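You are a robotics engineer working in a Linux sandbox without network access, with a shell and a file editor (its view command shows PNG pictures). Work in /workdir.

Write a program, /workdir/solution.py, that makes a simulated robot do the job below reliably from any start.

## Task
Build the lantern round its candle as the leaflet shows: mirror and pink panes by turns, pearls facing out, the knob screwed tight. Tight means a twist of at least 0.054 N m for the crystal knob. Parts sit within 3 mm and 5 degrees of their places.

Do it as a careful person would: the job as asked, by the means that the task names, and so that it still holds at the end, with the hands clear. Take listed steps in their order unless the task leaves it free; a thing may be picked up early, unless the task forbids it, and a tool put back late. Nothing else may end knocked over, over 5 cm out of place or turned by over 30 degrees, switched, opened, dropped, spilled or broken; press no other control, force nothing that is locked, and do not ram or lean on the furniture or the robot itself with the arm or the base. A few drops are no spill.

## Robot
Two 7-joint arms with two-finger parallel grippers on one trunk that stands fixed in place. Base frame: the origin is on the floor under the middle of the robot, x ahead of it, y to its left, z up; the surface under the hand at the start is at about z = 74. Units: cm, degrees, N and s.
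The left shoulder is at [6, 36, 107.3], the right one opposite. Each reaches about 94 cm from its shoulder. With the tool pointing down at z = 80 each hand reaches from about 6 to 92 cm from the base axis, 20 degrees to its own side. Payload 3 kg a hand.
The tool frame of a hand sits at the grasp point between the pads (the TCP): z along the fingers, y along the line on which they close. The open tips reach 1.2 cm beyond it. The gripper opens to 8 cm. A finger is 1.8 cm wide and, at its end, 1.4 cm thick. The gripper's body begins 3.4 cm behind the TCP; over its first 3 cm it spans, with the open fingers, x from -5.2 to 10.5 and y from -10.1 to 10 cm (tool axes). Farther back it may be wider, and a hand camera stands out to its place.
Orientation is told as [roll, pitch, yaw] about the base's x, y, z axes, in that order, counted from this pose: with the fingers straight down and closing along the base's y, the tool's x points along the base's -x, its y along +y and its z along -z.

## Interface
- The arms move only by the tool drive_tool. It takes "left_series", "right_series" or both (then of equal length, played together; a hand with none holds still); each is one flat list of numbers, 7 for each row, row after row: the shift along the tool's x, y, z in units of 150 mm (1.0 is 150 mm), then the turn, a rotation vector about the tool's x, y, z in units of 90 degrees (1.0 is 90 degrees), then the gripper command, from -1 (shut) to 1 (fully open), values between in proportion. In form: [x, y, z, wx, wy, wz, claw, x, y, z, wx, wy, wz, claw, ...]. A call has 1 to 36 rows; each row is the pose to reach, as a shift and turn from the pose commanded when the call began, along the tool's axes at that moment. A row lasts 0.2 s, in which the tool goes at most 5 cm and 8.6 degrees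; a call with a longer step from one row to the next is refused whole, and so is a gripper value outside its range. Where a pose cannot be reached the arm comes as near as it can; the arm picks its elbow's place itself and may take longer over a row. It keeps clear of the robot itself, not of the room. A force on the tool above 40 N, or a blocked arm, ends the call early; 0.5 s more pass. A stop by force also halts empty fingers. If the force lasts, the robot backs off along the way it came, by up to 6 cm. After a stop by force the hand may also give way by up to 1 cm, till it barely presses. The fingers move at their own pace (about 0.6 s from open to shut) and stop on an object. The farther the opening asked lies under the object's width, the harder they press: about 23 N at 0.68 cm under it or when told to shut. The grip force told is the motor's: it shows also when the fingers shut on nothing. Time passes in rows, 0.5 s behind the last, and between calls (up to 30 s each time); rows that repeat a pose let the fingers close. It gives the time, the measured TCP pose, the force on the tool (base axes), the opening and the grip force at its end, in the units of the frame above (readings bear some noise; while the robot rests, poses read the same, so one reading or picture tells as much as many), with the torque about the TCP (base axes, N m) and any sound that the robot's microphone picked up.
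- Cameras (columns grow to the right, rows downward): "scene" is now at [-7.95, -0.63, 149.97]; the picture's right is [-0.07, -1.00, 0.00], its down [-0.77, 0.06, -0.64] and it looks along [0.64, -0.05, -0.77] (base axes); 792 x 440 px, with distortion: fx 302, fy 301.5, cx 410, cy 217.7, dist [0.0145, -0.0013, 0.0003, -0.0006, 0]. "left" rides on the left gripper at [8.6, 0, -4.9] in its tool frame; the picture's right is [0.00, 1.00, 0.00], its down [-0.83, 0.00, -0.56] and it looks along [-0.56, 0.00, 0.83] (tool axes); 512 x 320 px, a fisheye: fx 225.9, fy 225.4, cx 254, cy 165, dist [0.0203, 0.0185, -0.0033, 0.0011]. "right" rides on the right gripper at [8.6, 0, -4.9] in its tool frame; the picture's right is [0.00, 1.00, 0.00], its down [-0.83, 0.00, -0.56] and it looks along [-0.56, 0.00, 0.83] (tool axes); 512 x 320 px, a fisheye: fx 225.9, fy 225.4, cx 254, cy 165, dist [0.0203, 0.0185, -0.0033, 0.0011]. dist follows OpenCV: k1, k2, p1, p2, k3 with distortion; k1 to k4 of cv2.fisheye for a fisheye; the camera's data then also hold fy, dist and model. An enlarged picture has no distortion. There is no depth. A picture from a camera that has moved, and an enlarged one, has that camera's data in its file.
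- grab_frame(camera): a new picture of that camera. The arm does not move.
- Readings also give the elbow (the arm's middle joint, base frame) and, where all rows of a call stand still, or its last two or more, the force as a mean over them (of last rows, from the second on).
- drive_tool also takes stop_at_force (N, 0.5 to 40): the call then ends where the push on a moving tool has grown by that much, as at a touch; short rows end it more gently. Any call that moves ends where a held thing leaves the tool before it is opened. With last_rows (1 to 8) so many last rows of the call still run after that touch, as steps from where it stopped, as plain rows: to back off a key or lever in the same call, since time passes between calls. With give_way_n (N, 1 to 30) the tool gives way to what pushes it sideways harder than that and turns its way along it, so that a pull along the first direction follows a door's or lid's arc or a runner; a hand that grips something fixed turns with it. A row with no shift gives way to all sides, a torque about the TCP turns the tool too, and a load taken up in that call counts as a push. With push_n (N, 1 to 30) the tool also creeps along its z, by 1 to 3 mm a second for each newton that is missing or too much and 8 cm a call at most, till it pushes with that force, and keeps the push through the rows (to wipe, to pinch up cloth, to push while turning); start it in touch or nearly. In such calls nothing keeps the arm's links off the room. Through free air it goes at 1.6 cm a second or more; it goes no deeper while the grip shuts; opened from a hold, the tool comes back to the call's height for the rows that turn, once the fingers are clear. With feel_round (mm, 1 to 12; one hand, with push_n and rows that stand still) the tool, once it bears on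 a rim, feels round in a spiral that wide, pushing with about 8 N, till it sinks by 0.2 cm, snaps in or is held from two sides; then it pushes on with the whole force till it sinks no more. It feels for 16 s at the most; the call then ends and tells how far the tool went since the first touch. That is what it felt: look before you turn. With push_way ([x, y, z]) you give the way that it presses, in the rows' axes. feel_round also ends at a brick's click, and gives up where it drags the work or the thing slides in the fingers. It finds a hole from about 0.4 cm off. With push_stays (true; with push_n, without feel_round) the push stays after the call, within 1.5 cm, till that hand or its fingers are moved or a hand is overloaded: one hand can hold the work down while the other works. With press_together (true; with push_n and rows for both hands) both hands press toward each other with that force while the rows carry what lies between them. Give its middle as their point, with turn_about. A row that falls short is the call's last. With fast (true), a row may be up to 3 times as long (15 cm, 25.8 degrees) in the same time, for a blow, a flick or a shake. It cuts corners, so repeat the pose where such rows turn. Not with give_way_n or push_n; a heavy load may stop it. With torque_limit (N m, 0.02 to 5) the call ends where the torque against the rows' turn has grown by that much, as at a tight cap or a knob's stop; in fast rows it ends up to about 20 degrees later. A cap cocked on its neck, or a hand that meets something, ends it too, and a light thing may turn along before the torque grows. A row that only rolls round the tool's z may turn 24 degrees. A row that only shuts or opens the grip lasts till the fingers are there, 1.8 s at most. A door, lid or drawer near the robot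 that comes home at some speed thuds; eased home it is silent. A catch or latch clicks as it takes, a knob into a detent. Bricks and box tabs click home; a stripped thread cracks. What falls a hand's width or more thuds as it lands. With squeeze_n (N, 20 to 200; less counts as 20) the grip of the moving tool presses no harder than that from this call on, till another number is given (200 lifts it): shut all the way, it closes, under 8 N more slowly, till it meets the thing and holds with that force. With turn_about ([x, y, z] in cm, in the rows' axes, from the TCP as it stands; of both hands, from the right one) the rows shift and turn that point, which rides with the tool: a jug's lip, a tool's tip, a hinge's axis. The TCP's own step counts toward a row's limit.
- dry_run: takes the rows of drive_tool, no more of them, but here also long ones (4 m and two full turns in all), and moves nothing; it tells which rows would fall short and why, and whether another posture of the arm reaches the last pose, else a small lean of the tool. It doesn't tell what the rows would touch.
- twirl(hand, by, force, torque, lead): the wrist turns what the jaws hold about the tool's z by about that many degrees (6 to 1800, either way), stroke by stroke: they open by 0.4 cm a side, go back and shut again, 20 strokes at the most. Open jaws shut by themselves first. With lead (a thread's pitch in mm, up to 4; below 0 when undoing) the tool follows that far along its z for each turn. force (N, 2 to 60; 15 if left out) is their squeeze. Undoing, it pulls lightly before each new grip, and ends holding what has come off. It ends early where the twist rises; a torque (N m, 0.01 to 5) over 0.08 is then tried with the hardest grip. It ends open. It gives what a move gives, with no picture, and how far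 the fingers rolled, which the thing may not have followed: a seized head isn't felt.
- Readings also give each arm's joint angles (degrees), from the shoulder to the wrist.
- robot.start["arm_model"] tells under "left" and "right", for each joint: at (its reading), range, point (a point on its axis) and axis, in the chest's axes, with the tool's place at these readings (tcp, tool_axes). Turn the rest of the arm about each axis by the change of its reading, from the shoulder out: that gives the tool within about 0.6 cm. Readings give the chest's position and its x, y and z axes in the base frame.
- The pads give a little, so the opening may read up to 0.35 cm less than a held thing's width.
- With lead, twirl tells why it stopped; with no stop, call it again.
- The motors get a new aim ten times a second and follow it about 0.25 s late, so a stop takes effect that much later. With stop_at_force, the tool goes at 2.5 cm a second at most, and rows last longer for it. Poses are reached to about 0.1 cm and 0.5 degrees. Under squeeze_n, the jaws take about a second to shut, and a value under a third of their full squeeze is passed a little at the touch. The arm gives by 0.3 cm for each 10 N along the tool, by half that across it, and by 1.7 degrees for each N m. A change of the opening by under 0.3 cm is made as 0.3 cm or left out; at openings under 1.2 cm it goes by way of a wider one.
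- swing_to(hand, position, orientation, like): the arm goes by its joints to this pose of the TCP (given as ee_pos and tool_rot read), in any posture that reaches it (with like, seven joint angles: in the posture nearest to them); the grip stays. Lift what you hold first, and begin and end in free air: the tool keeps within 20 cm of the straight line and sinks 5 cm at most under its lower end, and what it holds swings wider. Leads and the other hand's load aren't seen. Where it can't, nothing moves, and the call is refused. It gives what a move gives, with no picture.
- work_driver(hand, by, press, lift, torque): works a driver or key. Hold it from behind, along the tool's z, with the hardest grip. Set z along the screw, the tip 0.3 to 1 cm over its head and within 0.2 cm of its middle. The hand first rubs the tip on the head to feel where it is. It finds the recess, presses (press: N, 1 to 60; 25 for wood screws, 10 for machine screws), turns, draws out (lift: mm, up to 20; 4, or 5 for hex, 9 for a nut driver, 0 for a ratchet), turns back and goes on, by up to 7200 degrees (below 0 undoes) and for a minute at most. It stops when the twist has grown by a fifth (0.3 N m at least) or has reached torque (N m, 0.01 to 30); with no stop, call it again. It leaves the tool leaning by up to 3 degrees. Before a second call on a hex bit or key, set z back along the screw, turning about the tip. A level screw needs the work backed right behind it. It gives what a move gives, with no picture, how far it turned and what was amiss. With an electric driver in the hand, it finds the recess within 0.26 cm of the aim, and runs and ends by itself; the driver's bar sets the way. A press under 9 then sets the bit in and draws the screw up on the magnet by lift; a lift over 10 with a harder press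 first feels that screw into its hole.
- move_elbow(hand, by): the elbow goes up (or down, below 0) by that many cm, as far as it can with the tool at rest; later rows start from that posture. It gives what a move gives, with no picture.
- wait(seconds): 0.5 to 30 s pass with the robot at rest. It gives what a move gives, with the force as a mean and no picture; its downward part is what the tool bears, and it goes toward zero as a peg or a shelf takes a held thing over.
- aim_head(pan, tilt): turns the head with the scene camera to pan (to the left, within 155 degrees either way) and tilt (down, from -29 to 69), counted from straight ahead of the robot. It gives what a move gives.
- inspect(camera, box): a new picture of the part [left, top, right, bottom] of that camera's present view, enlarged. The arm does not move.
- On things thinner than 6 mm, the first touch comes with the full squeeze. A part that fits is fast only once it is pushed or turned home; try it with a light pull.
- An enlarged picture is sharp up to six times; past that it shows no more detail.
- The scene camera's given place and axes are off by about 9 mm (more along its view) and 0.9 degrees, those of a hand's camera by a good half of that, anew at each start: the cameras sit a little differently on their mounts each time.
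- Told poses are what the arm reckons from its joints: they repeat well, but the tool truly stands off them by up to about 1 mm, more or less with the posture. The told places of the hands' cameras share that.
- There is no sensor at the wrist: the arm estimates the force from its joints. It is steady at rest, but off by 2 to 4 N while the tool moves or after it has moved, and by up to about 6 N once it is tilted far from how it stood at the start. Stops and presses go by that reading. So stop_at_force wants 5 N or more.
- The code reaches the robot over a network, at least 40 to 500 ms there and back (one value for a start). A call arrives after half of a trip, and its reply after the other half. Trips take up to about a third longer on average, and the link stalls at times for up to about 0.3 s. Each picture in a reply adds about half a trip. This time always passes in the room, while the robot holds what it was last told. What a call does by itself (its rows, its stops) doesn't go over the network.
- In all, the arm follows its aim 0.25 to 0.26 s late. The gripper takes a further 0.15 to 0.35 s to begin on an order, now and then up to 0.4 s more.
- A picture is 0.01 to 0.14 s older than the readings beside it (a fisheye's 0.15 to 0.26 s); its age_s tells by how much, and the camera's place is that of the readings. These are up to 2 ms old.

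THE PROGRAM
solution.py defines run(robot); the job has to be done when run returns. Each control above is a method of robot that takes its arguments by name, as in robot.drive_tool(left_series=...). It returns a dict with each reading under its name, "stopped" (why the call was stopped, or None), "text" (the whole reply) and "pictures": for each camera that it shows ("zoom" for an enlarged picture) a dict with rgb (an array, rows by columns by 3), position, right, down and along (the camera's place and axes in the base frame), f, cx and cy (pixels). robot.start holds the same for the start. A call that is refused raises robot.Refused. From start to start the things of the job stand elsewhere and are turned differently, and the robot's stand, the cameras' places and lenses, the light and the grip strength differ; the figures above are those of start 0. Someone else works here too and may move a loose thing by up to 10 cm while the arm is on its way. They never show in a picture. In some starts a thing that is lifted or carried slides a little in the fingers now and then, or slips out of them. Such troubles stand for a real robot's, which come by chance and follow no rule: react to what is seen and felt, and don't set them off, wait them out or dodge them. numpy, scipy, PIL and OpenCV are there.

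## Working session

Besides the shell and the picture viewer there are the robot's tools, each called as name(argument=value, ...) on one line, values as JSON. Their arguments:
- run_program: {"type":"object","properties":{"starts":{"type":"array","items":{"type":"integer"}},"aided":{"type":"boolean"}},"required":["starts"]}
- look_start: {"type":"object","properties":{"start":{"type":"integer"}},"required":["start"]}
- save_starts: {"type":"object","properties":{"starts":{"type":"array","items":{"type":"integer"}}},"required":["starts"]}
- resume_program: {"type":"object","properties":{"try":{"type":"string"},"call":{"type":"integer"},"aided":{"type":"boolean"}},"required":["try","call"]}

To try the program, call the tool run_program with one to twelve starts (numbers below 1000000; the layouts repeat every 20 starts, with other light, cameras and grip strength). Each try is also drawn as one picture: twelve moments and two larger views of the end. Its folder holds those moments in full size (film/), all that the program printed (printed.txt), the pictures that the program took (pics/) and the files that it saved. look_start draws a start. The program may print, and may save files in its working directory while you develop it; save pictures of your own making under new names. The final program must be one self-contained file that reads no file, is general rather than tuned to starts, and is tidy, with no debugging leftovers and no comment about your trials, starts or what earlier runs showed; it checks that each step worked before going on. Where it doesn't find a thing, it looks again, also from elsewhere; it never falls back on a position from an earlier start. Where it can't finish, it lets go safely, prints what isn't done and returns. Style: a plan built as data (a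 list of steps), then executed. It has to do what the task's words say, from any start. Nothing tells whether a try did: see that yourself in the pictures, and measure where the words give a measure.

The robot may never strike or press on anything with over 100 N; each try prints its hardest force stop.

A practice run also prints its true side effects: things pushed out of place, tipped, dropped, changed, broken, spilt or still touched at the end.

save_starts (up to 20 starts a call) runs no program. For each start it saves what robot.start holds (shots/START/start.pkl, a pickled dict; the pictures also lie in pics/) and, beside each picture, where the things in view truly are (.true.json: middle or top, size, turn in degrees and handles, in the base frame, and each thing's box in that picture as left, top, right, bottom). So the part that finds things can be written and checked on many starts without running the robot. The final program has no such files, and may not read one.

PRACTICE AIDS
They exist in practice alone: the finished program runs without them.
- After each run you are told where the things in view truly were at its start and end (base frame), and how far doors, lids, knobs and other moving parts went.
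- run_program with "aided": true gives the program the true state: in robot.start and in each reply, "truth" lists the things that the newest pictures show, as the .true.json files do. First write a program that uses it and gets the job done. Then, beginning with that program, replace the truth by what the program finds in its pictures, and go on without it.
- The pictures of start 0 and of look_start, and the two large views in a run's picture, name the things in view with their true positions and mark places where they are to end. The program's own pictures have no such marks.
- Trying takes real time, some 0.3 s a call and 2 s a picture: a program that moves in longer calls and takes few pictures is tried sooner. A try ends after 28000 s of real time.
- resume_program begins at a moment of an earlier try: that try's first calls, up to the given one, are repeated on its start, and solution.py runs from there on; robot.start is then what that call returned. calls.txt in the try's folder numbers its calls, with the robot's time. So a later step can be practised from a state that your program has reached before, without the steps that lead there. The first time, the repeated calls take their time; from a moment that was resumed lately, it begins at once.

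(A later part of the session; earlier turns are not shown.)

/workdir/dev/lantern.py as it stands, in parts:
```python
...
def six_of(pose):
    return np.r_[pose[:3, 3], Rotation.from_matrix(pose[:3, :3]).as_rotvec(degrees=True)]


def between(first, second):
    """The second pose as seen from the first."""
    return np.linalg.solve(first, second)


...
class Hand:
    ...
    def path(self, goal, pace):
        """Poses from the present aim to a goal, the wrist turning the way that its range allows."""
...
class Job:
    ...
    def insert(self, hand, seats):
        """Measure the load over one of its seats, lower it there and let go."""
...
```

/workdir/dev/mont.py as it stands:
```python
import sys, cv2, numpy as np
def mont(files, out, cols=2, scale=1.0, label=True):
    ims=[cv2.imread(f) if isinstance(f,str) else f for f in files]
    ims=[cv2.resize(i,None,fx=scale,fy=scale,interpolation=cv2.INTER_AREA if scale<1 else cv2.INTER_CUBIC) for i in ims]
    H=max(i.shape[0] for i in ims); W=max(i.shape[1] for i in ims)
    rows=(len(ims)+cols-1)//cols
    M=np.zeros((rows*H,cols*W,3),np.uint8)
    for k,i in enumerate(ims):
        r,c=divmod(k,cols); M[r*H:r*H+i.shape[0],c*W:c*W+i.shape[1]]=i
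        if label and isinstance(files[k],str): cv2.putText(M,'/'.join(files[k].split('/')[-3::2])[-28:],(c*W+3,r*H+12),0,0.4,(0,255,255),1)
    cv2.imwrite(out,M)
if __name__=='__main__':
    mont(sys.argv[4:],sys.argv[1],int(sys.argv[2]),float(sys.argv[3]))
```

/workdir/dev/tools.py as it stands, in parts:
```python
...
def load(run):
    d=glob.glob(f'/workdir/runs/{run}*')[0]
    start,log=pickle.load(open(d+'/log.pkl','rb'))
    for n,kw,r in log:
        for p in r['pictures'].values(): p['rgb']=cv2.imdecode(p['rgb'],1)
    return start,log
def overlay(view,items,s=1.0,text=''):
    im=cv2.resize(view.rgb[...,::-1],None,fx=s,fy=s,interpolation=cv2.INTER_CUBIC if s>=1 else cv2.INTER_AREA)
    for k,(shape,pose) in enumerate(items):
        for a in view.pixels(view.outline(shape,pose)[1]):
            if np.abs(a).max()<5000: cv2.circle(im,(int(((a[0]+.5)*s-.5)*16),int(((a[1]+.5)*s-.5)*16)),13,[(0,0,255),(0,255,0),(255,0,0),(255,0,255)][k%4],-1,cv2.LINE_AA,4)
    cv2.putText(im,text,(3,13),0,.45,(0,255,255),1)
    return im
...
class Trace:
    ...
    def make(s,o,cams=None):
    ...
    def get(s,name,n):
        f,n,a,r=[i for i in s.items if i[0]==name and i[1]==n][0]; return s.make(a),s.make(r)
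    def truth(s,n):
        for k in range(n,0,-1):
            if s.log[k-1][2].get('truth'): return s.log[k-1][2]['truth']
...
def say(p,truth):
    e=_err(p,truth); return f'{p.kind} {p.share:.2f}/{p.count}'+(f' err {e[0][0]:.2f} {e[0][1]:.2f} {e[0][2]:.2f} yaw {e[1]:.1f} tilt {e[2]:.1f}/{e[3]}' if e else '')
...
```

run_program(starts=[84,85,88,89,90,91,92,93], aided=true)

```text
start 84: the program ran to its end; ended at 654 s after 339 calls; force stops 0; side effects: none; picture: runs/021_start84/film.png
truly, at the start (base frame, cm): lantern frame middle [48.7, 1.0, 79.0], turned 96.0 degrees; pillar candle middle [44.3, -23.8, 79.3], turned 17.0 degrees; mirror pane middle [52.9, 26.8, 79.9], turned -72.0 degrees; pink pane middle [55.3, 19.2, 79.9], turned -72.0 degrees; mirror pane middle [47.2, 25.0, 79.9], turned -72.0 degrees; pink pane middle [49.6, 17.4, 79.9], turned -72.0 degrees; mirror pane middle [41.5, 23.2, 79.9], turned -72.0 degrees; pink pane middle [43.9, 15.6, 79.9], turned -72.0 degrees; lantern roof middle [58.3, -17.5, 78.5], turned 35.0 degrees; crystal knob middle [41.6, -33.7, 76.2], turned -33.0 degrees; pane stand middle [48.6, 21.3, 75.3], turned -72.0 degrees; lantern leaflet middle [78.6, 30.7, 87.3], turned -88.0 degrees; roof stand middle [49.5, -27.0, 74.9], turned -90.0 degrees
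truly, at the end (base frame, cm): lantern frame middle [48.7, 1.0, 79.0], turned 96.0 degrees; pillar candle middle [48.6, 1.0, 79.5], turned 53.0 degrees; mirror pane middle [53.6, 1.5, 80.5], turned -84.0 degrees; pink pane middle [51.6, -3.0, 80.5], turned 36.0 degrees; mirror pane middle [47.2, 25.0, 79.9], turned -72.0 degrees; pink pane middle [49.4, 17.4, 79.9], turned -72.0 degrees; mirror pane middle [41.5, 23.2, 79.9], turned -72.0 degrees; pink pane middle [43.9, 15.6, 79.9], turned -72.0 degrees; lantern roof middle [58.3, -17.5, 78.5], turned 35.0 degrees; crystal knob middle [41.6, -33.7, 76.2], turned -33.0 degrees; pane stand middle [48.6, 21.3, 75.3], turned -72.0 degrees; roof stand middle [49.5, -27.0, 74.9], turned -90.0 degrees; lantern leaflet middle [78.6, 30.7, 87.3], turned -88.0 degrees

start 85: the program ran to its end; ended at 417 s after 241 calls; force stops 0; side effects: none; picture: runs/021_start85/film.png
truly, at the start (base frame, cm): lantern frame middle [58.9, -2.7, 79.0], turned 177.0 degrees; pillar candle middle [52.6, -21.2, 79.3], turned -117.0 degrees; mirror pane middle [60.3, 28.4, 79.9], turned -63.0 degrees; pink pane middle [63.9, 21.3, 79.9], turned -63.0 degrees; mirror pane middle [54.9, 25.7, 79.9], turned -63.0 degrees; pink pane middle [58.6, 18.6, 79.9], turned -63.0 degrees; mirror pane middle [49.6, 23.0, 79.9], turned -63.0 degrees; pink pane middle [53.2, 15.8, 79.9], turned -63.0 degrees; lantern roof middle [68.0, -23.8, 78.7], turned 3.0 degrees; crystal knob middle [50.6, -31.9, 76.8], turned -98.0 degrees; pane stand middle [56.9, 22.2, 75.3], turned -63.0 degrees; roof stand middle [58.7, -28.0, 74.9], turned -98.0 degrees; lantern leaflet middle [93.9, 25.7, 87.3], turned -94.0 degrees
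truly, at the end (base frame, cm): lantern frame middle [58.9, -2.7, 79.0], turned 177.0 degrees; pillar candle middle [58.9, -2.6, 79.5], turned -134.0 degrees; mirror pane middle [56.6, 35.5, 74.3], turned -63.0 degrees; pink pane middle [64.0, 21.3, 79.9], turned -63.0 degrees; mirror pane middle [54.8, 25.6, 79.9], turned -63.0 degrees; pink pane middle [58.6, 18.6, 79.9], turned -63.0 degrees; mirror pane middle [49.6, 23.0, 79.9], turned -63.0 degrees; pink pane middle [53.3, 15.9, 79.9], turned -63.0 degrees; lantern roof middle [68.0, -23.8, 78.7], turned 3.0 degrees; crystal knob middle [50.6, -31.9, 76.8], turned -98.0 degrees; roof stand middle [58.7, -28.0, 74.9], turned -98.0 degrees

start 88: the program ran to its end; ended at 940 s after 477 calls; force stops 0; side effects: none; picture: runs/021_start88/film.png
truly, at the start (base frame, cm): lantern frame middle [58.3, -8.0, 79.0], turned 108.0 degrees; pillar candle middle [50.8, -28.7, 79.3], turned -86.0 degrees; mirror pane middle [63.5, 15.4, 79.9], turned -98.0 degrees; pink pane middle [62.3, 7.4, 79.9], turned -98.0 degrees; mirror pane middle [57.5, 16.2, 79.9], turned -98.0 degrees; pink pane middle [56.4, 8.3, 79.9], turned -98.0 degrees; mirror pane middle [51.6, 17.0, 79.9], turned -98.0 degrees; pink pane middle [50.5, 9.1, 79.9], turned -98.0 degrees; lantern roof middle [65.1, -38.3, 78.8], turned -37.0 degrees; crystal knob middle [52.3, -39.8, 76.2], turned 170.0 degrees; roof stand middle [58.6, -32.2, 74.9], turned -86.0 degrees; pane stand middle [57.1, 12.2, 75.3], turned -98.0 degrees; lantern leaflet middle [89.8, 12.5, 87.3], turned -78.0 degrees
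truly, at the end (base frame, cm): lantern frame middle [58.3, -8.0, 79.0], turned 108.0 degrees; pillar candle middle [58.4, -8.0, 79.5], turned -113.0 degrees; mirror pane middle [63.0, -6.5, 80.5], turned -72.0 degrees; pink pane middle [61.5, -1.9, 79.1], turned -11.0 degrees; mirror pane middle [57.5, 16.2, 79.9], turned -98.0 degrees; pink pane middle [56.4, 8.3, 79.9], turned -98.0 degrees; mirror pane middle [51.6, 17.0, 79.9], turned -98.0 degrees; pink pane middle [50.4, 9.1, 79.9], turned -98.0 degrees; lantern roof middle [65.1, -38.3, 78.8], turned -37.0 degrees; crystal knob middle [52.3, -39.8, 76.2], turned 170.0 degrees; roof stand middle [58.6, -32.2, 74.9], turned -86.0 degrees

start 89: the program ran to its end; ended at 1041 s after 497 calls; force stops 0; side effects: ml candle on the floor; picture: runs/021_start89/film.png
truly, at the start (base frame, cm): lantern frame middle [58.0, 1.8, 79.0], turned -33.0 degrees; pillar candle middle [51.4, -26.8, 79.3], turned 152.0 degrees; mirror pane middle [62.9, 28.7, 79.9], turned -83.0 degrees; pink pane middle [63.8, 20.8, 79.9], turned -83.0 degrees; mirror pane middle [56.9, 28.0, 79.9], turned -83.0 degrees; pink pane middle [57.9, 20.1, 79.9], turned -83.0 degrees; mirror pane middle [51.0, 27.3, 79.9], turned -83.0 degrees; pink pane middle [51.9, 19.4, 79.9], turned -83.0 degrees; lantern roof middle [65.8, -27.4, 78.8], turned -27.0 degrees; crystal knob middle [52.9, -33.4, 76.8], turned -81.0 degrees; pane stand middle [57.6, 24.1, 75.3], turned -83.0 degrees; roof stand middle [59.5, -27.3, 74.9], turned -81.0 degrees
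truly, at the end (base frame, cm): lantern frame middle [58.0, 1.8, 79.0], turned -33.0 degrees; pillar candle middle [27.7, -12.6, 2.3], turned -124.0 degrees; mirror pane middle [60.8, 6.0, 80.5], turned 147.0 degrees; pink pane middle [63.0, 1.4, 80.5], turned -93.0 degrees; mirror pane middle [56.9, 28.0, 79.9], turned -83.0 degrees; pink pane middle [57.9, 20.1, 79.9], turned -83.0 degrees; mirror pane middle [51.0, 27.3, 79.9], turned -83.0 degrees; pink pane middle [51.9, 19.4, 79.9], turned -83.0 degrees; lantern roof middle [65.8, -27.4, 78.8], turned -27.0 degrees; crystal knob middle [52.9, -33.5, 76.8], turned -81.0 degrees; pane stand middle [57.6, 24.1, 75.3], turned -83.0 degrees; roof stand middle [59.5, -27.4, 74.9], turned -81.0 degrees; lantern leaflet middle [94.8, 26.7, 87.3], turned -98.0 degrees

start 90: the program ran to its end; ended at 687 s after 400 calls; force stops 0; side effects: none; picture: runs/021_start90/film.png
truly, at the start (base frame, cm): lantern frame middle [55.0, -1.5, 79.0], turned 56.0 degrees; pillar candle middle [46.0, -23.1, 79.3], turned -93.0 degrees; mirror pane middle [62.0, 25.2, 79.9], turned -90.0 degrees; pink pane middle [62.0, 17.2, 79.9], turned -90.0 degrees; mirror pane middle [56.0, 25.2, 79.9], turned -90.0 degrees; pink pane middle [56.0, 17.2, 79.9], turned -90.0 degrees; mirror pane middle [50.0, 25.2, 79.9], turned -90.0 degrees; pink pane middle [50.0, 17.2, 79.9], turned -90.0 degrees; lantern roof middle [58.3, -27.9, 78.8], turned -93.0 degrees; crystal knob middle [47.5, -34.9, 76.2], turned 155.0 degrees; roof stand middle [53.3, -27.6, 74.9], turned -93.0 degrees; pane stand middle [56.2, 21.2, 75.3], turned -90.0 degrees; lantern leaflet middle [85.8, 24.9, 87.3], turned -85.0 degrees
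truly, at the end (base frame, cm): lantern frame middle [55.0, -1.5, 79.0], turned 56.0 degrees; pillar candle middle [55.0, -1.5, 79.5], turned -90.0 degrees; mirror pane middle [62.1, 25.7, 80.7], turned -90.0 degrees; pink pane middle [62.0, 17.2, 79.9], turned -90.0 degrees; mirror pane middle [56.0, 25.2, 79.9], turned -90.0 degrees; pink pane middle [56.0, 17.2, 79.9], turned -90.0 degrees; mirror pane middle [50.0, 25.2, 79.9], turned -90.0 degrees; pink pane middle [50.0, 17.2, 79.9], turned -90.0 degrees; lantern roof middle [58.3, -27.9, 78.8], turned -93.0 degrees; crystal knob middle [47.5, -34.9, 76.2], turned 155.0 degrees; roof stand middle [53.3, -27.6, 74.9], turned -93.0 degrees

start 91: the program ran to its end; ended at 894 s after 472 calls; force stops 0; side effects: none; picture: runs/021_start91/film.png
truly, at the start (base frame, cm): lantern frame middle [57.1, -14.9, 79.0], turned -54.0 degrees; pillar candle middle [40.4, -30.7, 79.3], turned -54.0 degrees; mirror pane middle [56.3, 9.1, 79.9], turned -90.0 degrees; pink pane middle [56.4, 1.1, 79.9], turned -90.0 degrees; mirror pane middle [50.3, 9.0, 79.9], turned -90.0 degrees; pink pane middle [50.4, 1.0, 79.9], turned -90.0 degrees; mirror pane middle [44.3, 9.0, 79.9], turned -90.0 degrees; pink pane middle [44.4, 1.0, 79.9], turned -90.0 degrees; lantern roof middle [57.6, -45.7, 78.6], turned 25.0 degrees; crystal knob middle [42.0, -42.0, 76.8], turned -90.0 degrees; roof stand middle [49.5, -37.0, 74.9], turned -90.0 degrees; lantern leaflet middle [82.1, 13.4, 87.3], turned -85.0 degrees; pane stand middle [50.6, 5.0, 75.3], turned -90.0 degrees
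truly, at the end (base frame, cm): lantern frame middle [57.1, -14.9, 79.0], turned -54.0 degrees; pillar candle middle [40.9, -30.8, 79.3], turned -69.0 degrees; mirror pane middle [61.1, -12.0, 80.5], turned 126.0 degrees; pink pane middle [58.5, -13.4, 80.2], turned 139.0 degrees; mirror pane middle [50.3, 9.0, 79.9], turned -90.0 degrees; pink pane middle [50.3, 1.0, 79.9], turned -90.0 degrees; mirror pane middle [44.3, 9.0, 79.9], turned -90.0 degrees; pink pane middle [44.3, 1.0, 79.9], turned -90.0 degrees; lantern roof middle [57.6, -45.7, 78.6], turned 25.0 degrees; crystal knob middle [42.0, -42.0, 76.8], turned -90.0 degrees; roof stand middle [49.5, -37.0, 74.9], turned -90.0 degrees

start 92: the program ran to its end; ended at 749 s after 440 calls; force stops 0; side effects: none; picture: runs/021_start92/film.png
truly, at the start (base frame, cm): lantern frame middle [54.3, -16.0, 79.0], turned 57.0 degrees; pillar candle middle [41.7, -32.7, 79.3], turned -106.0 degrees; mirror pane middle [54.1, 13.5, 79.9], turned -90.0 degrees; pink pane middle [54.0, 5.5, 79.9], turned -90.0 degrees; mirror pane middle [48.1, 13.5, 79.9], turned -90.0 degrees; pink pane middle [48.0, 5.5, 79.9], turned -90.0 degrees; mirror pane middle [42.1, 13.5, 79.9], turned -90.0 degrees; pink pane middle [42.0, 5.5, 79.9], turned -90.0 degrees; lantern roof middle [57.1, -45.6, 78.8], turned -179.0 degrees; crystal knob middle [46.8, -41.6, 76.2], turned 27.0 degrees; pane stand middle [48.3, 9.5, 75.3], turned -90.0 degrees; lantern leaflet middle [78.9, 18.3, 87.3], turned -79.0 degrees; roof stand middle [50.6, -37.1, 74.9], turned -87.0 degrees
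truly, at the end (base frame, cm): lantern frame middle [54.3, -16.0, 79.0], turned 57.0 degrees; pillar candle middle [54.0, -16.5, 80.0], turned -67.0 degrees; mirror pane middle [58.3, -13.9, 80.5], turned 118.0 degrees; pink pane middle [58.5, -18.7, 80.5], turned 57.0 degrees; mirror pane middle [48.1, 13.5, 79.9], turned -90.0 degrees; pink pane middle [48.1, 5.5, 79.9], turned -90.0 degrees; mirror pane middle [42.1, 13.5, 79.9], turned -90.0 degrees; pink pane middle [42.1, 5.5, 79.9], turned -90.0 degrees; lantern roof middle [57.1, -45.6, 78.8], turned -179.0 degrees; crystal knob middle [46.8, -41.6, 76.2], turned 27.0 degrees; roof stand middle [50.6, -37.1, 74.9], turned -87.0 degrees; pane stand middle [48.3, 9.5, 75.3], turned -90.0 degrees; lantern leaflet middle [78.9, 18.3, 87.3], turned -79.0 degrees

start 93: the program ran to its end; ended at 635 s after 383 calls; force stops 0; side effects: ml candle on the floor; picture: runs/021_start93/film.png
truly, at the start (base frame, cm): lantern frame middle [69.7, 4.4, 79.0], turned 68.0 degrees; pillar candle middle [59.5, -17.2, 79.3], turned -7.0 degrees; mirror pane middle [66.8, 30.1, 79.9], turned -84.0 degrees; pink pane middle [67.7, 22.1, 79.9], turned -84.0 degrees; mirror pane middle [60.8, 29.4, 79.9], turned -84.0 degrees; pink pane middle [61.7, 21.5, 79.9], turned -84.0 degrees; mirror pane middle [54.8, 28.8, 79.9], turned -84.0 degrees; pink pane middle [55.7, 20.8, 79.9], turned -84.0 degrees; lantern roof middle [67.1, -27.0, 78.8], turned 68.0 degrees; crystal knob middle [56.5, -23.9, 76.8], turned -117.0 degrees; pane stand middle [61.4, 25.5, 75.3], turned -84.0 degrees
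truly, at the end (base frame, cm): lantern frame middle [69.7, 4.4, 79.0], turned 68.0 degrees; pillar candle middle [33.5, 26.1, 2.3], turned -105.0 degrees; mirror pane middle [63.8, 29.8, 80.6], turned -84.0 degrees; pink pane middle [67.7, 22.1, 79.9], turned -84.0 degrees; mirror pane middle [60.6, 29.4, 79.9], turned -84.0 degrees; pink pane middle [61.7, 21.5, 79.9], turned -84.0 degrees; mirror pane middle [54.8, 28.8, 79.9], turned -84.0 degrees; pink pane middle [55.7, 20.8, 79.9], turned -84.0 degrees; lantern roof middle [67.1, -27.1, 78.8], turned 68.0 degrees; crystal knob middle [56.5, -24.0, 76.8], turned -117.0 degrees
```

```bash
cd /workdir; cat > dev/brief.sh <<'E'
#!/bin/bash
# dev/brief.sh RUN_DIR_GLOB [width] : troubles, drops and good identifications only
for d in /workdir/runs/$1*; do echo "== ${d##*/}"; sed -n '/Done: measure how the left/,$p' $d/out.txt | sed 's/ [0-9.]*s: / /' | grep -E -v 'read_slot|File|^    |Traceback|scan|so far|identify [a-z ]* 0\.[0-4]|(home_in|identify) stand|Done: meas|fit_pair frame 0.[6-9].*\| [a-z ]* (0.[6-9]|1.0)|short 0.0|heard|left the tool; the c|not held as it' | sed 's/ err / e /g; s/fallen /f./g; s/mirror pane/mir/g; s/pink pane/pink/g; s/stand the candle in the ring/C/; s/slide a //' | cut -c1-${2:-150}; done
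E
dev/brief.sh 021_start8
```

```text
== 021_start84
   [68] identify candle 0.99/224 e -0.22 0.03 0.21 yaw 0.0 tilt 0.0/0
   [72] home_in candle 0.93/111 e -0.20 0.01 0.21 yaw 0.0 tilt 0.0/0
   [74] feel right x1 short 0.10 (enough 0.30) at [ 44.2  -23.79  81.23] t 131.3
DROP rise 2 4 from [ 44.05 -23.78  98.06] [([44.3, -23.7, 79.3], 17.0, 0)]
  C: let fall for practice
   [94] identify candle 1.00/226 e -0.19 0.09 0.21 yaw 0.0 tilt 0.0/0
   [98] home_in candle 0.92/111 e -0.19 0.07 0.21 yaw 0.0 tilt 0.0/0
   [100] feel right x1 short 0.10 (enough 0.30) at [ 44.19 -23.64  81.27] t 175.3
   [114] feel right x1 short 0.52 (enough 0.60) at [48.57  0.99 81.39] t 202.8
Done: C
DROP cross 6 25 from [53.14 16.78 98.11] [([52.3, 18.3, 80.9], -73.0, 35)]
  mir into side 1: let fall for practice
   [176] identify f.mir 0.99/156 e -0.07 0.04 0.50 yaw -179.3 tilt 35.0/35
   [188] identify f.mir 1.00/94 e -0.09 0.02 0.50 yaw -179.4 tilt 34.8/35
   [213] identify f.mir 0.94/160 e -0.07 0.05 0.55 yaw -179.4 tilt 35.0/35
   [229] home_in mir 0.83/281 e -0.02 0.18 0.41 yaw -0.3 tilt 86.4/93
   [229] home_in mir 0.93/311 e -0.01 0.15 0.03 yaw 179.7 tilt 86.4/93
   [246] feel right x1 short 0.40 (enough 0.60) at [53.41  1.45 84.02] t 471.8
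Done: mir into side 1
DROP rise 2 3 from [55.51 19.44 98.08] [([61.0, 21.4, 76.1], -71.0, 106)]
  pink into side 0: let fall for practice
   [283] identify f.pink 0.74/264 e -0.07 0.13 0.04 yaw -179.3 tilt 72.5/108
   [295] identify f.pink 0.73/265 e -0.05 0.14 0.10 yaw -179.0 tilt 72.2/108
   [312] home_in pink 0.83/348 e -0.07 0.22 -0.02 yaw -0.3 tilt 57.8/58
   [312] home_in pink 0.60/371 e 0.02 -0.27 0.09 yaw 178.8 tilt 61.1/58
   [330] feel right x1 short 0.19 (enough 2.18) at [51.52 -2.83 83.98] t 643.2
Done: pink into side 0
== 021_start85
   [70] identify candle 1.00/224 e -0.05 0.07 0.21 yaw 0.0 tilt 0.0/0
   [74] home_in candle 0.94/111 e -0.04 0.08 0.21 yaw 0.0 tilt 0.0/0
DROP rise 1 4 from [ 52.53 -21.1   98.12] [([54.0, -21.4, 79.3], -116.0, 0)]
  C: let fall for practice
   [95] identify candle 0.98/226 e -0.08 0.06 0.19 yaw 0.0 tilt 0.0/0
   [99] home_in candle 0.91/111 e -0.09 0.07 0.19 yaw 0.0 tilt 0.0/0
   [115] feel right x1 short 0.56 (enough 0.60) at [58.91 -2.57 81.45] t 179.5
Done: C
DROP cross 11 23 from [62.2   9.67 98.19] [([63.9, 8.0, 74.3], -157.0, 90)]
  mir into side 1: let fall for practice
   [176] identify f.mir 1.00/262 e 0.10 0.02 0.02 yaw 179.4 tilt 89.9/90
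   [188] identify f.mir 1.00/261 e 0.09 0.01 -0.00 yaw 179.4 tilt 90.0/90
   [193] feel right x1 short 0.73 (enough 0.90) at [63.66  8.96 75.23] t 320.4
   [213] identify f.mir 0.80/235 e 0.24 -0.51 0.40 yaw 179.5 tilt 90.1/90
   [227] identify f.mir 0.94/253 e 0.09 0.02 0.36 yaw 179.3 tilt 90.0/90
   [231] feel left x1 short 0.37 (enough 0.90) at [51.84  7.82 75.23] t 399.9
FAILED mir into side 1
SystemError: stop here

== 021_start88
   [68] identify candle 1.00/224 e -0.02 -0.09 0.11 yaw 0.0 tilt 0.0/0
   [72] home_in candle 0.15/112 e -6.87 -0.39 0.11 yaw 0.0 tilt 0.0/0
  C: the candle is no longer where it was
   [88] identify candle 0.99/224 e -0.00 -0.02 0.12 yaw 0.0 tilt 0.0/0
   [92] home_in candle 0.88/110 e -0.04 -0.06 0.12 yaw 0.0 tilt 0.0/0
DROP rise 2 4 from [ 59.19 -27.54  98.1 ] [([59.4, -27.7, 79.3], -86.0, 0)]
  C: let fall for practice
   [113] identify candle 1.00/226 e -0.03 -0.03 0.13 yaw 0.0 tilt 0.0/0
   [117] home_in candle 0.89/110 e -0.01 -0.05 0.13 yaw 0.0 tilt 0.0/0
   [133] feel right x1 short 0.47 (enough 0.60) at [58.31 -8.01 81.3 ] t 234.5
Done: C
DROP cross 7 20 from [63.09  3.12 98.05] [([70.8, 5.8, 74.3], -32.0, 90)]
  mir into side 1: let fall for practice
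   [193] identify f.mir 1.00/276 e -0.02 -0.03 -0.07 yaw -179.9 tilt 90.1/90
   [207] identify f.mir 0.96/276 e -0.02 -0.03 -0.08 yaw 179.8 tilt 90.0/90
   [211] feel left x1 short 0.87 (enough 0.90) at [73.04  9.34 75.48] t 386.2
   [223] home_in mir 0.90/397 e -0.08 0.06 0.01 yaw 179.7 tilt 62.7/117
   [223] home_in mir 0.86/286 e -0.09 -0.15 -0.31 yaw -0.3 tilt 62.7/117
   [240] feel right x1 short 0.47 (enough 0.60) at [62.81 -6.58 84.09] t 450.3
Done: mir into side 1
DROP cross 6 19 from [62.2  -2.41 98.14] [([61.5, -1.9, 79.1], -11.0, 16)]
  pink into side 0: let fall for practice
   [326] identify f.pink 0.55/33 e -0.49 -1.09 -6.02 yaw -87.9 tilt 94.6/0
  pink into side 0: the pink is nowhere to be seen
   [423] identify f.pink 0.62/50 e -0.91 -0.72 -5.63 yaw -92.0 tilt 86.3/0
  pink into side 0: the pink is nowhere to be seen
FAILED pink into side 0
SystemError: stop here

== 021_start89
   [69] identify candle 1.00/225 e 0.08 -0.01 0.20 yaw 0.0 tilt 0.0/0
   [73] home_in candle 0.95/111 e 0.10 -0.02 0.20 yaw 0.0 tilt 0.0/0
   [75] feel right x1 short 0.10 (enough 0.30) at [ 51.57 -26.8   81.26] t 143.4
DROP cross 4 8 from [58.15  1.79 98.14] [([27.7, -12.6, 2.3], -124.0, 90)]
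  C: let fall for practice
   [104] identify candle 0.94/18 e 26.57 17.15 76.81 yaw 0.0 tilt 0.0/90
   [156] identify f.candle 0.51/235 e 24.47 41.67 74.43 yaw 0.0 tilt 90.2/90
   [181] identify f.candle 0.53/240 e 34.50 31.46 73.85 yaw 0.0 tilt 91.5/90
  C: the candle is nowhere to be seen
  C: the candle is nowhere to be seen
FAILED C
Done: C
DROP cross 11 17 from [61.    8.45 98.13] [([62.6, 11.1, 75.0], -167.0, 85)]
  mir into side 1: let fall for practice
   [338] identify f.mir 0.99/201 e -0.03 -0.06 -0.12 yaw -0.5 tilt 85.1/85
   [350] identify f.mir 1.00/201 e -0.05 -0.07 -0.07 yaw -0.4 tilt 85.4/85
   [354] feel left x1 short 0.31 (enough 0.90) at [62.21 12.66 75.3 ] t 728.1
   [366] home_in mir 0.89/299 e -0.04 -0.03 0.12 yaw -0.0 tilt 54.9/55
   [366] home_in mir 0.79/258 e -0.07 -0.24 -0.19 yaw 180.0 tilt 54.9/55
   [383] feel right x1 short 0.35 (enough 0.60) at [60.71  5.82 84.16] t 793.4
Done: mir into side 1
DROP cross 6 24 from [63.63 12.74 98.07] [([67.1, 10.7, 74.3], -141.0, 90)]
  pink into side 0: let fall for practice
   [422] identify f.pink 0.78/268 e 0.03 0.00 0.11 yaw 179.8 tilt 91.0/90
   [435] identify f.pink 0.72/268 e 0.05 0.00 0.08 yaw 180.0 tilt 91.4/90
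   [439] feel left x2 short 1.02 (enough 0.20) at [67.28 10.72 75.95] t 911.1
   [454] identify f.pink 0.84/251 e 0.00 -0.03 0.07 yaw 179.6 tilt 90.1/90
   [459] feel right x1 short 0.66 (enough 0.90) at [72.19  3.28 75.43] t 962.4
   [471] home_in pink 0.58/389 e 0.11 0.10 0.17 yaw -179.1 tilt 62.6/117
   [471] home_in pink 0.45/403 e 0.18 0.90 0.29 yaw 2.7 tilt 62.6/117
   [488] feel left x1 short 0.52 (enough 0.68) at [62.86  1.57 84.33] t 1029.1
Done: pink into side 0
```

```bash
cd /workdir && dev/brief.sh 021_start9 | grep -v "candle [01].9\|candle 1.0\|feel right x1 short 0.[0-5]"; sed -n '/\[188\]/,$p' runs/021_start85/out.txt | head -30 | cut -c1-170
```

```text
== 021_start90
DROP rise 3 4 from [ 46.11 -23.03  98.02] [([49.1, -22.3, 79.3], -91.0, 0)]
  C: let fall for practice
Done: C
DROP rise 0 3 from [62.29 25.17 98.03] [([62.1, 25.7, 80.7], -90.0, 7)]
  mir into side 1: let fall for practice
   [295] identify f.mir 0.51/115 e -1.17 -1.14 -5.12 yaw -89.9 tilt 89.9/0
  mir into side 1: the mir is nowhere to be seen
   [348] identify f.mir 0.50/276 e 14.79 -6.51 0.12 yaw 110.4 tilt 39.3/7
   [373] identify f.mir 1.00/38 e -0.67 -1.25 -5.63 yaw -90.9 tilt 88.0/0
  mir into side 1: the mir is nowhere to be seen
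FAILED mir into side 1
SystemError: stop here

== 021_start91
FAILED C
Done: C
DROP rise 1 3 from [56.39  9.12 98.11] []
  mir into side 1: let fall for practice
   [225] feel left x1 short 0.35 (enough 0.60) at [ 61.   -12.04  84.19] t 393.0
Done: mir into side 1
DROP cross 16 20 from [ 61.49 -16.77  98.18] [([58.5, -13.4, 80.2], 139.0, 31)]
  pink into side 0: let fall for practice
  pink into side 0: the pink is nowhere to be seen
  pink into side 0: the pink is nowhere to be seen
FAILED pink into side 0
SystemError: stop here

== 021_start92
   [70] home_in candle 0.29/112 e -4.28 2.78 0.20 yaw 0.0 tilt 0.0/0
  C: the candle is no longer where it was
DROP cross 3 5 from [ 54.37 -16.02  98.18] [([54.0, -16.5, 80.0], -67.0, 17)]
  C: let fall for practice
   [123] identify candle 0.58/7 e -1.59 4.69 -0.54 yaw 0.0 tilt 0.0/17
   [173] identify f.candle 0.52/239 e -12.28 29.72 -3.08 yaw 0.0 tilt 89.5/17
  C: the candle is nowhere to be seen
FAILED C
Done: C
DROP cross 16 20 from [ 58.57 -13.78  98.03] [([63.5, -14.8, 74.3], -160.0, 90)]
  mir into side 1: let fall for practice
   [262] identify f.mir 1.00/152 e 0.07 -0.02 -0.05 yaw -179.8 tilt 90.0/90
   [275] identify f.mir 1.00/154 e 0.07 -0.01 -0.02 yaw -179.8 tilt 89.8/90
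   [280] feel right x1 short 0.79 (enough 0.90) at [ 65.08 -18.84  75.53] t 482.1
   [293] home_in mir 0.81/353 e -0.05 0.53 0.28 yaw -179.5 tilt 73.7/106
   [293] home_in mir 0.87/260 e -0.04 0.63 -0.09 yaw 0.5 tilt 73.7/106
   [310] feel left x1 short 0.88 (enough 1.07) at [ 58.55 -13.83  84.74] t 541.5
Done: mir into side 1
DROP rise 2 3 from [54.31  5.49 98.11] []
  pink into side 0: let fall for practice
   [353] identify f.pink 0.50/268 e 15.50 5.21 0.54 yaw 145.4 tilt 35.8/3
   [385] feel left x2 short 1.43 (enough 0.30) at [54.34  5.49 85.05] t 662.8
  pink into side 0: the pink slid in the fingers and is back in its slot
   [431] feel left x1 short 0.41 (enough 0.60) at [ 58.3  -18.7   84.25] t 739.7
Done: pink into side 0
== 021_start93
DROP cross 2 6 from [69.64  4.49 98.12] [([33.5, 26.1, 2.3], -105.0, 90)]
  C: let fall for practice
  C: the candle is nowhere to be seen
  C: the candle is nowhere to be seen
FAILED C
Done: C
DROP rise 0 3 from [67.07 30.17 98.12] [([63.8, 29.8, 80.6], -84.0, 36)]
  mir into side 1: let fall for practice
   [334] identify f.mir 0.91/181 e -0.19 0.05 0.82 yaw -179.7 tilt 36.4/36
   [346] identify f.mir 0.94/165 e -0.01 0.08 0.60 yaw -179.7 tilt 36.5/36
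   [362] home_in mir 0.55/289 e 0.14 -0.06 0.55 yaw -0.4 tilt 77.9/102
   [362] home_in mir 0.47/309 e 0.23 0.70 -0.01 yaw -178.5 tilt 78.3/102
  mir into side 1: the mir does not hang in the fingers as it should
   [373] home_in mir 0.44/291 e 0.38 0.48 0.32 yaw 0.7 tilt 76.7/102
   [373] home_in mir 0.47/322 e 0.25 0.44 0.07 yaw -179.8 tilt 77.8/102
  mir into side 1: the mir does not hang in the fingers as it should
FAILED mir into side 1
   [378] feel left x1 short 0.30 (enough 0.50) at [61.76 29.63 84.85] t 625.7
SystemError: stop here

   [188] identify 1.8s: fallen mirror pane 1.00/261 err 0.09 0.01 -0.00 yaw 179.4 tilt 90.0/90
   [193] feel right x1 short 0.73 (enough 0.90) at [63.66  8.96 75.23] t 320.4
   [199] stopped: stopped in row 23 (right hand): the held thing left the tool; the commanded pose is now the measured one
   [199] drive_tool: heard: thud
  slide a mirror pane into side 1: the right hand did not get to [ 46.   0. 110.]: stopped in row 23 (right hand): the held thing left the tool; the commanded pose is now
  the mirror pane is not held as it should be
   [207] scan 4.5s: fallen mirror pane 0.29@52,6 0.28@51,6 0.28@50,2
   [213] identify 1.7s: fallen mirror pane 0.80/235 err 0.24 -0.51 0.40 yaw 179.5 tilt 90.1/90
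   [221] scan 4.2s: fallen mirror pane 0.46@51,8 0.39@51,8 0.20@49,13
   [227] identify 1.7s: fallen mirror pane 0.94/253 err 0.09 0.02 0.36 yaw 179.3 tilt 90.0/90
   [231] feel left x1 short 0.37 (enough 0.90) at [51.84  7.82 75.23] t 399.9
   [237] stopped: stopped in row 8 (left hand): the held thing left the tool; the commanded pose is now the measured one
   [237] drive_tool: heard: thud
  slide a mirror pane into side 1: the left hand did not get to [ 46.   0. 110.]: stopped in row 8 (left hand): the held thing left the tool; the commanded pose is now th
  the mirror pane is not held as it should be
FAILED slide a mirror pane into side 1
Traceback (most recent call last):
  File "solution.py", line 1751, in run
    _run(PROXY)
    ~~~~^^^^^^^
  File "solution.py", line 1626, in run
    if perform(job, step):
       ~~~~~~~^^^^^^^^^^^
  File "solution.py", line 1716, in perform
    if 'pane' in step.text: raise SystemError('stop here')
                            ^^^^^^^^^^^^^^^^^^^^^^^^^^^^^^
SystemError: stop here
```

```bash
cd /workdir && sed -n '/Done: measure how the left/,/FAILED/p' runs/021_start91/out.txt | cut -c1-230; python3 - <<'E'
import pickle,numpy as np
st,log=pickle.load(open('/workdir/runs/021_start85/log.pkl','rb'))
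for i in list(range(191,200))+list(range(229,238)):
    n,kw,q=log[i-1]
    s=[k for k in kw if 'series' in k]
    if s:
        s=s[0].split('_')[0]; o=[o for o in q.get('truth',[]) if o['name']=='mirror pane' and (o['tilt']>4)]
        print(i,n,s,len(kw[s+'_series'])//7,q['time_s'],q[s+'_ee_pos'],q[s+'_tool_rot'],q[s+'_opening'],q[s+'_finger_force'],[(x['centre'],x['tilt']) for x in o])
E
```

```text
Done: measure how the left camera sits
   [63] scan 0.4s: candle 0.60@40,-31 0.50@41,-31 0.16@40,-39
   [69] identify 0.5s: candle 1.00/224 err 0.11 -0.06 0.18 yaw 0.0 tilt 0.0/0
   [73] home_in 0.2s: candle 0.90/110 err 0.15 -0.04 0.18 yaw 0.0 tilt 0.0/0
   [75] feel right x1 short 0.03 (enough 0.30) at [ 40.57 -30.76  81.16] t 126.4
   [77] stopped: stopped in row 2 (right hand): the held thing left the tool; the commanded pose is now the measured one
  stand the candle in the ring: the right hand did not get to [ 41. -31.  84.]: stopped in row 2 (right hand): the held thing left the tool; the commanded pose is now the measured one
  the candle is not held as it should be
   [86] scan 0.4s: candle 0.61@40,-31 0.55@41,-31 0.12@28,-36
   [92] identify 0.5s: candle 1.00/225 err 0.07 -0.04 0.19 yaw 0.0 tilt 0.0/0
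   [96] home_in 0.2s: candle 0.91/110 err 0.12 0.01 0.19 yaw 0.0 tilt 0.0/0
   [98] feel right x1 short 0.03 (enough 0.30) at [ 40.64 -30.77  81.19] t 165.1
   [100] stopped: stopped in row 2 (right hand): the held thing left the tool; the commanded pose is now the measured one
  stand the candle in the ring: the right hand did not get to [ 41. -31.  84.]: stopped in row 2 (right hand): the held thing left the tool; the commanded pose is now the measured one
  the candle is not held as it should be
   [109] scan 0.4s: candle 0.58@41,-31 0.50@41,-31 0.12@45,-31
   [115] identify 0.5s: candle 1.00/225 err 0.06 -0.03 0.15 yaw 0.0 tilt 0.0/0
   [119] home_in 0.2s: candle 0.92/110 err 0.13 -0.01 0.15 yaw 0.0 tilt 0.0/0
   [121] feel right x1 short 0.09 (enough 0.30) at [ 40.8  -30.89  81.1 ] t 203.4
   [124] stopped: stopped in row 1 (right hand): the held thing left the tool; the commanded pose is now the measured one
  stand the candle in the ring: the right hand did not get to [ 41. -31.  98.]: stopped in row 1 (right hand): the held thing left the tool; the commanded pose is now the measured one
  the candle is not held as it should be
FAILED stand the candle in the ring
191 drive_tool right 6 316.8 [63.69, 8.96, 79.17] [-0.2, -0.3, 112.3] 6.47 0.1 [([63.9, 8.0, 74.3], 90)]
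192 drive_tool right 2 317.9 [63.68, 8.98, 78.15] [-0.1, -0.3, 112.4] 6.47 0.1 [([63.9, 8.0, 74.3], 90)]
193 drive_tool right 8 320.4 [63.66, 8.96, 75.23] [-0.1, -0.2, 112.3] 6.47 0.2 [([63.9, 8.0, 74.3], 90)]
194 drive_tool right 3 322.5 [63.61, 8.93, 75.23] [0.0, -0.2, 112.3] 4.51 21.1 [([64.0, 7.9, 74.3], 90)]
195 drive_tool right 2 323.6 [63.62, 9.02, 78.25] [0.0, -0.2, 112.3] 4.51 21.4 [([64.0, 8.0, 77.4], 90)]
196 drive_tool left 1 324.4 [41.98, 50.01, 107.92] [-0.2, 0.1, 0.0] 8.01 0.0 [([64.0, 8.0, 77.3], 90)]
197 drive_tool right 5 326.2 [63.64, 9.0, 98.14] [0.0, -0.2, 112.3] 4.51 21.4 [([64.1, 8.0, 97.2], 90)]
198 drive_tool right 16 330.2 [41.98, -49.97, 108.18] [0.0, -0.1, -0.1] 4.51 21.2 [([40.9, -50.0, 107.3], 90)]
199 drive_tool right 26 335.3 [45.45, -7.06, 109.76] [0.2, -29.5, 76.9] 1.68 0.1 [([52.4, 9.1, 76.4], 69)]
229 drive_tool left 6 396.4 [51.76, 7.71, 79.37] [0.2, -0.1, -59.6] 6.51 0.0 [([51.2, 8.6, 74.3], 90)]
230 drive_tool left 2 397.4 [51.8, 7.73, 78.39] [0.2, -0.2, -59.6] 6.51 0.0 [([51.2, 8.6, 74.3], 90)]
231 drive_tool left 8 399.9 [51.84, 7.82, 75.23] [0.0, -0.1, -59.6] 6.51 0.0 [([51.2, 8.6, 74.3], 90)]
232 drive_tool left 3 402.1 [51.83, 7.8, 75.23] [0.1, -0.1, -59.7] 4.44 21.2 [([51.3, 8.6, 74.3], 90)]
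233 drive_tool left 2 403.3 [51.81, 7.77, 78.26] [0.1, -0.1, -59.7] 4.44 20.5 [([51.3, 8.6, 77.4], 90)]
234 drive_tool right 1 404.1 [41.97, -49.98, 107.86] [0.1, -0.2, 0.0] 8.01 0.1 [([51.3, 8.6, 77.3], 90)]
235 drive_tool left 5 405.8 [51.86, 7.8, 98.11] [0.0, -0.1, -59.6] 4.44 21.1 [([51.3, 8.6, 97.2], 90)]
236 drive_tool left 12 408.9 [42.11, 50.05, 108.04] [-0.1, 0.0, 0.0] 4.44 21.2 [([41.1, 50.0, 107.1], 90)]
237 drive_tool left 26 410.8 [43.24, 36.53, 108.62] [0.4, -9.3, -24.5] 3.46 0.1 [([56.8, 33.7, 77.0], 111)]
```

```bash
cd /workdir && cat > dev/calls.py <<'E'
import pickle,sys,glob
st,log=pickle.load(open(glob.glob('/workdir/runs/'+sys.argv[1]+'*')[0]+'/log.pkl','rb'))
name=sys.argv[2]
for r in sys.argv[3:]:
  a,b=map(int,r.split('-'))
  for i in range(a,b+1):
    n,kw,q=log[i-1]
    s=[k for k in kw if 'series' in k]
    if s:
        s=s[0].split('_')[0]; P=q[s+'_ee_pos']; o=sorted([o for o in q.get('truth',[]) if name in o['name']],key=lambda o:sum((a-b)**2 for a,b in zip(o['centre'],P)))[:1]
        print(i,s[0],len(kw[s+'_series'])//7,q['time_s'],P,q[s+'_tool_rot'],'o',q[s+'_opening'],'f',q[s+'_finger_force'],q[s+'_contact_force'],[(x['centre'],x['tilt']) for x in o],(q['stopped'] or '')[:40])
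E
python3 dev/calls.py 021_start91 candle 74-79 98-101 121-125; python3 dev/calls.py 017_start71 candle 60-85 | head -14; python3 dev/slips.py 013,014,015,017 2>&1 | tail -60
```

```text
74 r 2 124.2 [40.62, -30.7, 84.65] [0.0, -0.1, 60.1] o 6.5 f 0.1 [-0.1, -1.2, 0.4] [([40.4, -30.7, 79.3], 0)] 
75 r 7 126.4 [40.57, -30.76, 81.16] [0.0, -0.2, 60.1] o 6.5 f 0.1 [0.3, -0.8, 1.6] [([40.4, -30.7, 79.3], 0)] 
76 r 3 128.5 [40.55, -30.76, 81.17] [0.0, -0.2, 60.1] o 4.47 f 19.7 [0.3, -0.8, 1.5] [([40.5, -30.7, 79.3], 0)] 
77 r 2 129.8 [40.47, -30.77, 84.21] [-0.1, -0.2, 60.0] o 1.86 f 0.1 [-0.6, -1.6, -1.4] [([40.5, -30.7, 79.3], 0)] stopped in row 2 (right hand): the held 
78 r 3 131.6 [40.47, -30.76, 84.22] [-0.1, -0.3, 60.0] o 3.19 f 0.1 [-0.7, -1.7, -1.8] [([40.5, -30.8, 79.3], 0)] 
79 r 3 133.0 [40.43, -30.73, 87.72] [-0.1, -0.3, 60.0] o 3.19 f 0.2 [0.7, -1.1, -0.4] [([40.5, -30.8, 79.3], 0)] 
98 r 7 165.1 [40.64, -30.77, 81.19] [-0.1, -0.3, 60.0] o 6.47 f 0.0 [-0.6, -1.7, 0.2] [([40.5, -30.8, 79.3], 0)] 
99 r 3 166.8 [40.64, -30.78, 81.2] [-0.1, -0.3, 60.0] o 4.44 f 20.1 [-0.5, -1.8, 0.1] [([40.5, -30.8, 79.4], 0)] 
100 r 2 168.3 [40.58, -30.79, 84.13] [0.0, -0.2, 60.0] o 3.45 f 0.0 [-0.2, -2.1, -0.8] [([40.6, -30.9, 79.3], 0)] stopped in row 2 (right hand): the held 
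101 r 3 170.3 [40.58, -30.78, 84.14] [0.0, -0.2, 60.0] o 4.73 f 0.0 [-0.3, -2.1, -0.5] [([40.6, -30.9, 79.3], 0)] 
121 r 8 203.4 [40.8, -30.89, 81.1] [0.0, -0.2, 60.1] o 6.5 f 0.1 [-1.1, -1.8, -0.9] [([40.6, -30.9, 79.3], 0)] 
122 r 3 205.3 [40.75, -30.89, 81.11] [-0.1, -0.1, 60.1] o 4.41 f 20.3 [-1.2, -1.2, -1.2] [([40.6, -30.9, 79.4], 0)] 
123 r 2 206.5 [40.7, -30.91, 84.11] [0.0, -0.1, 60.1] o 4.47 f 0.1 [-0.6, -1.1, -1.8] [([40.7, -30.8, 79.3], 0)] 
124 r 4 207.4 [40.74, -30.9, 84.99] [0.0, -0.1, 60.1] o 0.67 f 20.1 [-0.4, -1.7, -1.8] [([40.8, -30.8, 80.1], 1)] stopped in row 1 (right hand): the held 
125 r 3 209.0 [40.73, -30.89, 85.01] [0.0, -0.1, 60.1] o 1.97 f 0.1 [-0.2, -1.5, -0.9] [([40.9, -30.8, 79.3], 0)] 
60 r 2 93.9 [34.43, -28.89, 104.88] [0.0, -0.1, -16.5] o 8.01 f 0.1 [0.6, 0.6, 1.2] [([40.4, -30.7, 79.3], 0)] 
63 r 13 98.5 [39.05, -37.16, 104.91] [0.0, 0.0, 73.7] o 8.01 f 0.1 [-0.1, 1.6, 0.6] [([40.4, -30.7, 79.3], 0)] 
66 r 3 101.7 [40.32, -30.57, 98.07] [-0.1, 0.1, 60.1] o 8.01 f 0.0 [-0.2, 0.5, 2.5] [([40.4, -30.7, 79.3], 0)] 
67 r 5 103.3 [40.36, -30.56, 85.62] [-0.1, 0.0, 60.2] o 6.51 f 0.1 [-0.4, -0.1, 0.6] [([40.4, -30.7, 79.3], 0)] 
70 r 1 105.8 [40.35, -30.57, 84.67] [-0.1, -0.1, 60.2] o 6.51 f 0.0 [0.2, 0.6, 1.4] [([40.4, -30.7, 79.3], 0)] 
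71 r 8 108.0 [40.34, -30.59, 81.11] [-0.1, -0.1, 60.1] o 6.51 f 0.1 [-0.6, 1.1, 0.8] [([40.4, -30.7, 79.3], 0)] 
72 r 3 110.2 [40.32, -30.58, 81.11] [-0.1, 0.0, 59.8] o 4.44 f 24.0 [-1.3, 0.8, 0.5] [([40.3, -30.6, 79.4], 0)] 
73 r 2 111.2 [40.33, -30.6, 84.04] [0.0, 0.0, 59.8] o 4.44 f 23.4 [1.3, 0.6, -1.4] [([40.3, -30.7, 82.3], 0)] 
74 r 4 113.4 [40.48, -30.54, 98.04] [-0.1, -0.1, 59.8] o 4.44 f 24.1 [0.8, 1.2, 1.3] [([40.4, -30.6, 96.3], 0)] 
75 r 6 116.0 [57.04, -15.03, 98.1] [-0.2, 0.2, 66.0] o 4.44 f 23.9 [-0.4, 0.7, -0.3] [([57.0, -15.1, 96.3], 0)] 
76 r 2 117.8 [57.08, -14.88, 94.29] [0.1, 0.0, 66.4] o 4.44 f 24.2 [0.3, 0.7, -0.3] [([57.0, -15.0, 92.5], 0)] 
77 l 14 121.3 [50.4, 9.86, 105.85] [-0.1, -25.9, -75.0] o 8.01 f 0.1 [0.2, -0.3, 0.8] [([57.0, -15.0, 92.5], 0)] 
84 r 2 127.5 [57.16, -14.9, 94.26] [0.1, 0.0, 66.3] o 4.44 f 23.8 [0.2, 1.3, -1.1] [([57.1, -15.0, 92.5], 0)] 
85 r 27 133.7 [57.19, -14.91, 81.31] [0.1, 0.0, 66.3] o 4.44 f 23.6 [1.1, 2.9, 2.4] [([57.1, -15.0, 79.6], 0)] stopped in row 27 (right hand): the forc
013_start33
  [303] LOST pink pane dt 0.0..1.2 up 0.0..3.0
  [312] slide pink pane 4.98->5.22 dt 10.0..16.0 up -2.2..-14.2
014_start54
  [356] slide crystal knob 0.10->0.61 dt 1.2..2.9 up 2.9..21.2
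015_start49
  [356] slide lantern roof 2.49->3.07 dt 2.5..5.0 up 16.7..17.2
015_start50
  [150] slide mirror pane 3.87->6.31 dt 1.0..2.2 up 3.0..14.4
  [151] LOST mirror pane dt 2.2..3.8 up 14.4..14.3
015_start52
  [157] LOST mirror pane dt 2.3..4.6 up 14.5..14.3
015_start58
  [353] slide lantern roof 2.56->3.10 dt 2.3..4.5 up 16.7..17.2
  [363] slide lantern roof 3.13->3.53 dt 15.2..19.5 up 17.3..9.1
015_start59
  [216] slide pink pane 3.82->5.42 dt 0.0..1.1 up 0.0..2.9
  [218] slide pink pane 5.43->5.76 dt 2.3..7.0 up 14.4..14.1
015_start60
  [368] slide lantern roof 2.40->2.66 dt 1.1..2.6 up 3.0..16.6
  [378] slide lantern roof 2.60->3.13 dt 16.5..20.9 up 17.2..9.0
017_start71
  [183] slide mirror pane 3.70->6.28 dt 1.0..2.3 up 3.0..14.5
017_start80
  [316] slide lantern roof 2.60->3.05 dt 1.0..2.4 up 3.0..16.6
  [317] slide lantern roof 3.05->3.83 dt 2.4..4.3 up 16.6..17.2
017_start81
  [75] LOST pillar candle dt 1.7..3.1 up 3.0..15.4
  [144] slide mirror pane 3.70->6.00 dt 0.0..1.0 up 0.0..3.0
  [454] LOST crystal knob dt 0.9..1.7 up 3.0..5.9
017_start82
  [394] LOST crystal knob dt 1.0..1.9 up 3.0..5.9
picks 355
```

```bash
cd /workdir && cat > /tmp/t4.py <<'E'
import sys; sys.path.insert(0,'/workdir/dev')
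from tools import *
ims=[]
for run,n in (('021_start93',362),('021_start89',471),('021_start84',229),('021_start92',293)):
    T=Trace(run); its=[i for i in T.items if i[0]=='home_in' and i[1]==n]
    views,part=T.make(its[0][2])[:2]; res=[T.make(i[3]) for i in its]
    best=max(res,key=lambda p:p.share)
    print(run,'prior',say(part,T.truth(n)),'| best',say(best,T.truth(n)),six_of(between(part.pose,best.pose)))
    for v in views: ims.append(overlay(v,[(best.shape,best.pose)],1.0,f'{run} {v.camera.name}'))
mont(ims,'/workdir/m.png',4,0.9)
E
python3 /tmp/t4.py
```

```text
021_start93 prior mirror pane 0.00/0 err 0.03 0.53 0.43 yaw 0.9 tilt 77.6/102 | best mirror pane 0.55/289 err 0.14 -0.06 0.55 yaw -0.4 tilt 77.9/102 [-0.12  0.01  0.6  -0.28  1.47  0.79]
021_start89 prior pink pane 0.00/0 err 0.08 -0.17 0.23 yaw 179.9 tilt 62.6/117 | best pink pane 0.58/389 err 0.11 0.10 0.17 yaw -179.1 tilt 62.6/117 [ 0.02  0.17  0.21  0.05 -0.37  1.42]
021_start84 prior mirror pane 0.00/0 err 0.08 0.47 0.59 yaw 0.0 tilt 85.1/93 | best mirror pane 0.93/311 err -0.01 0.15 0.03 yaw 179.7 tilt 86.4/93 [   0.1     0.21    0.28   -0.57   -2.12 -179.35]
021_start92 prior mirror pane 0.00/0 err -0.12 -0.09 0.42 yaw -179.9 tilt 70.2/106 | best mirror pane 0.87/260 err -0.04 0.63 -0.09 yaw 0.5 tilt 73.7/106 [   0.07    0.34    0.51    0.43   -5.54 -179.44]
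```

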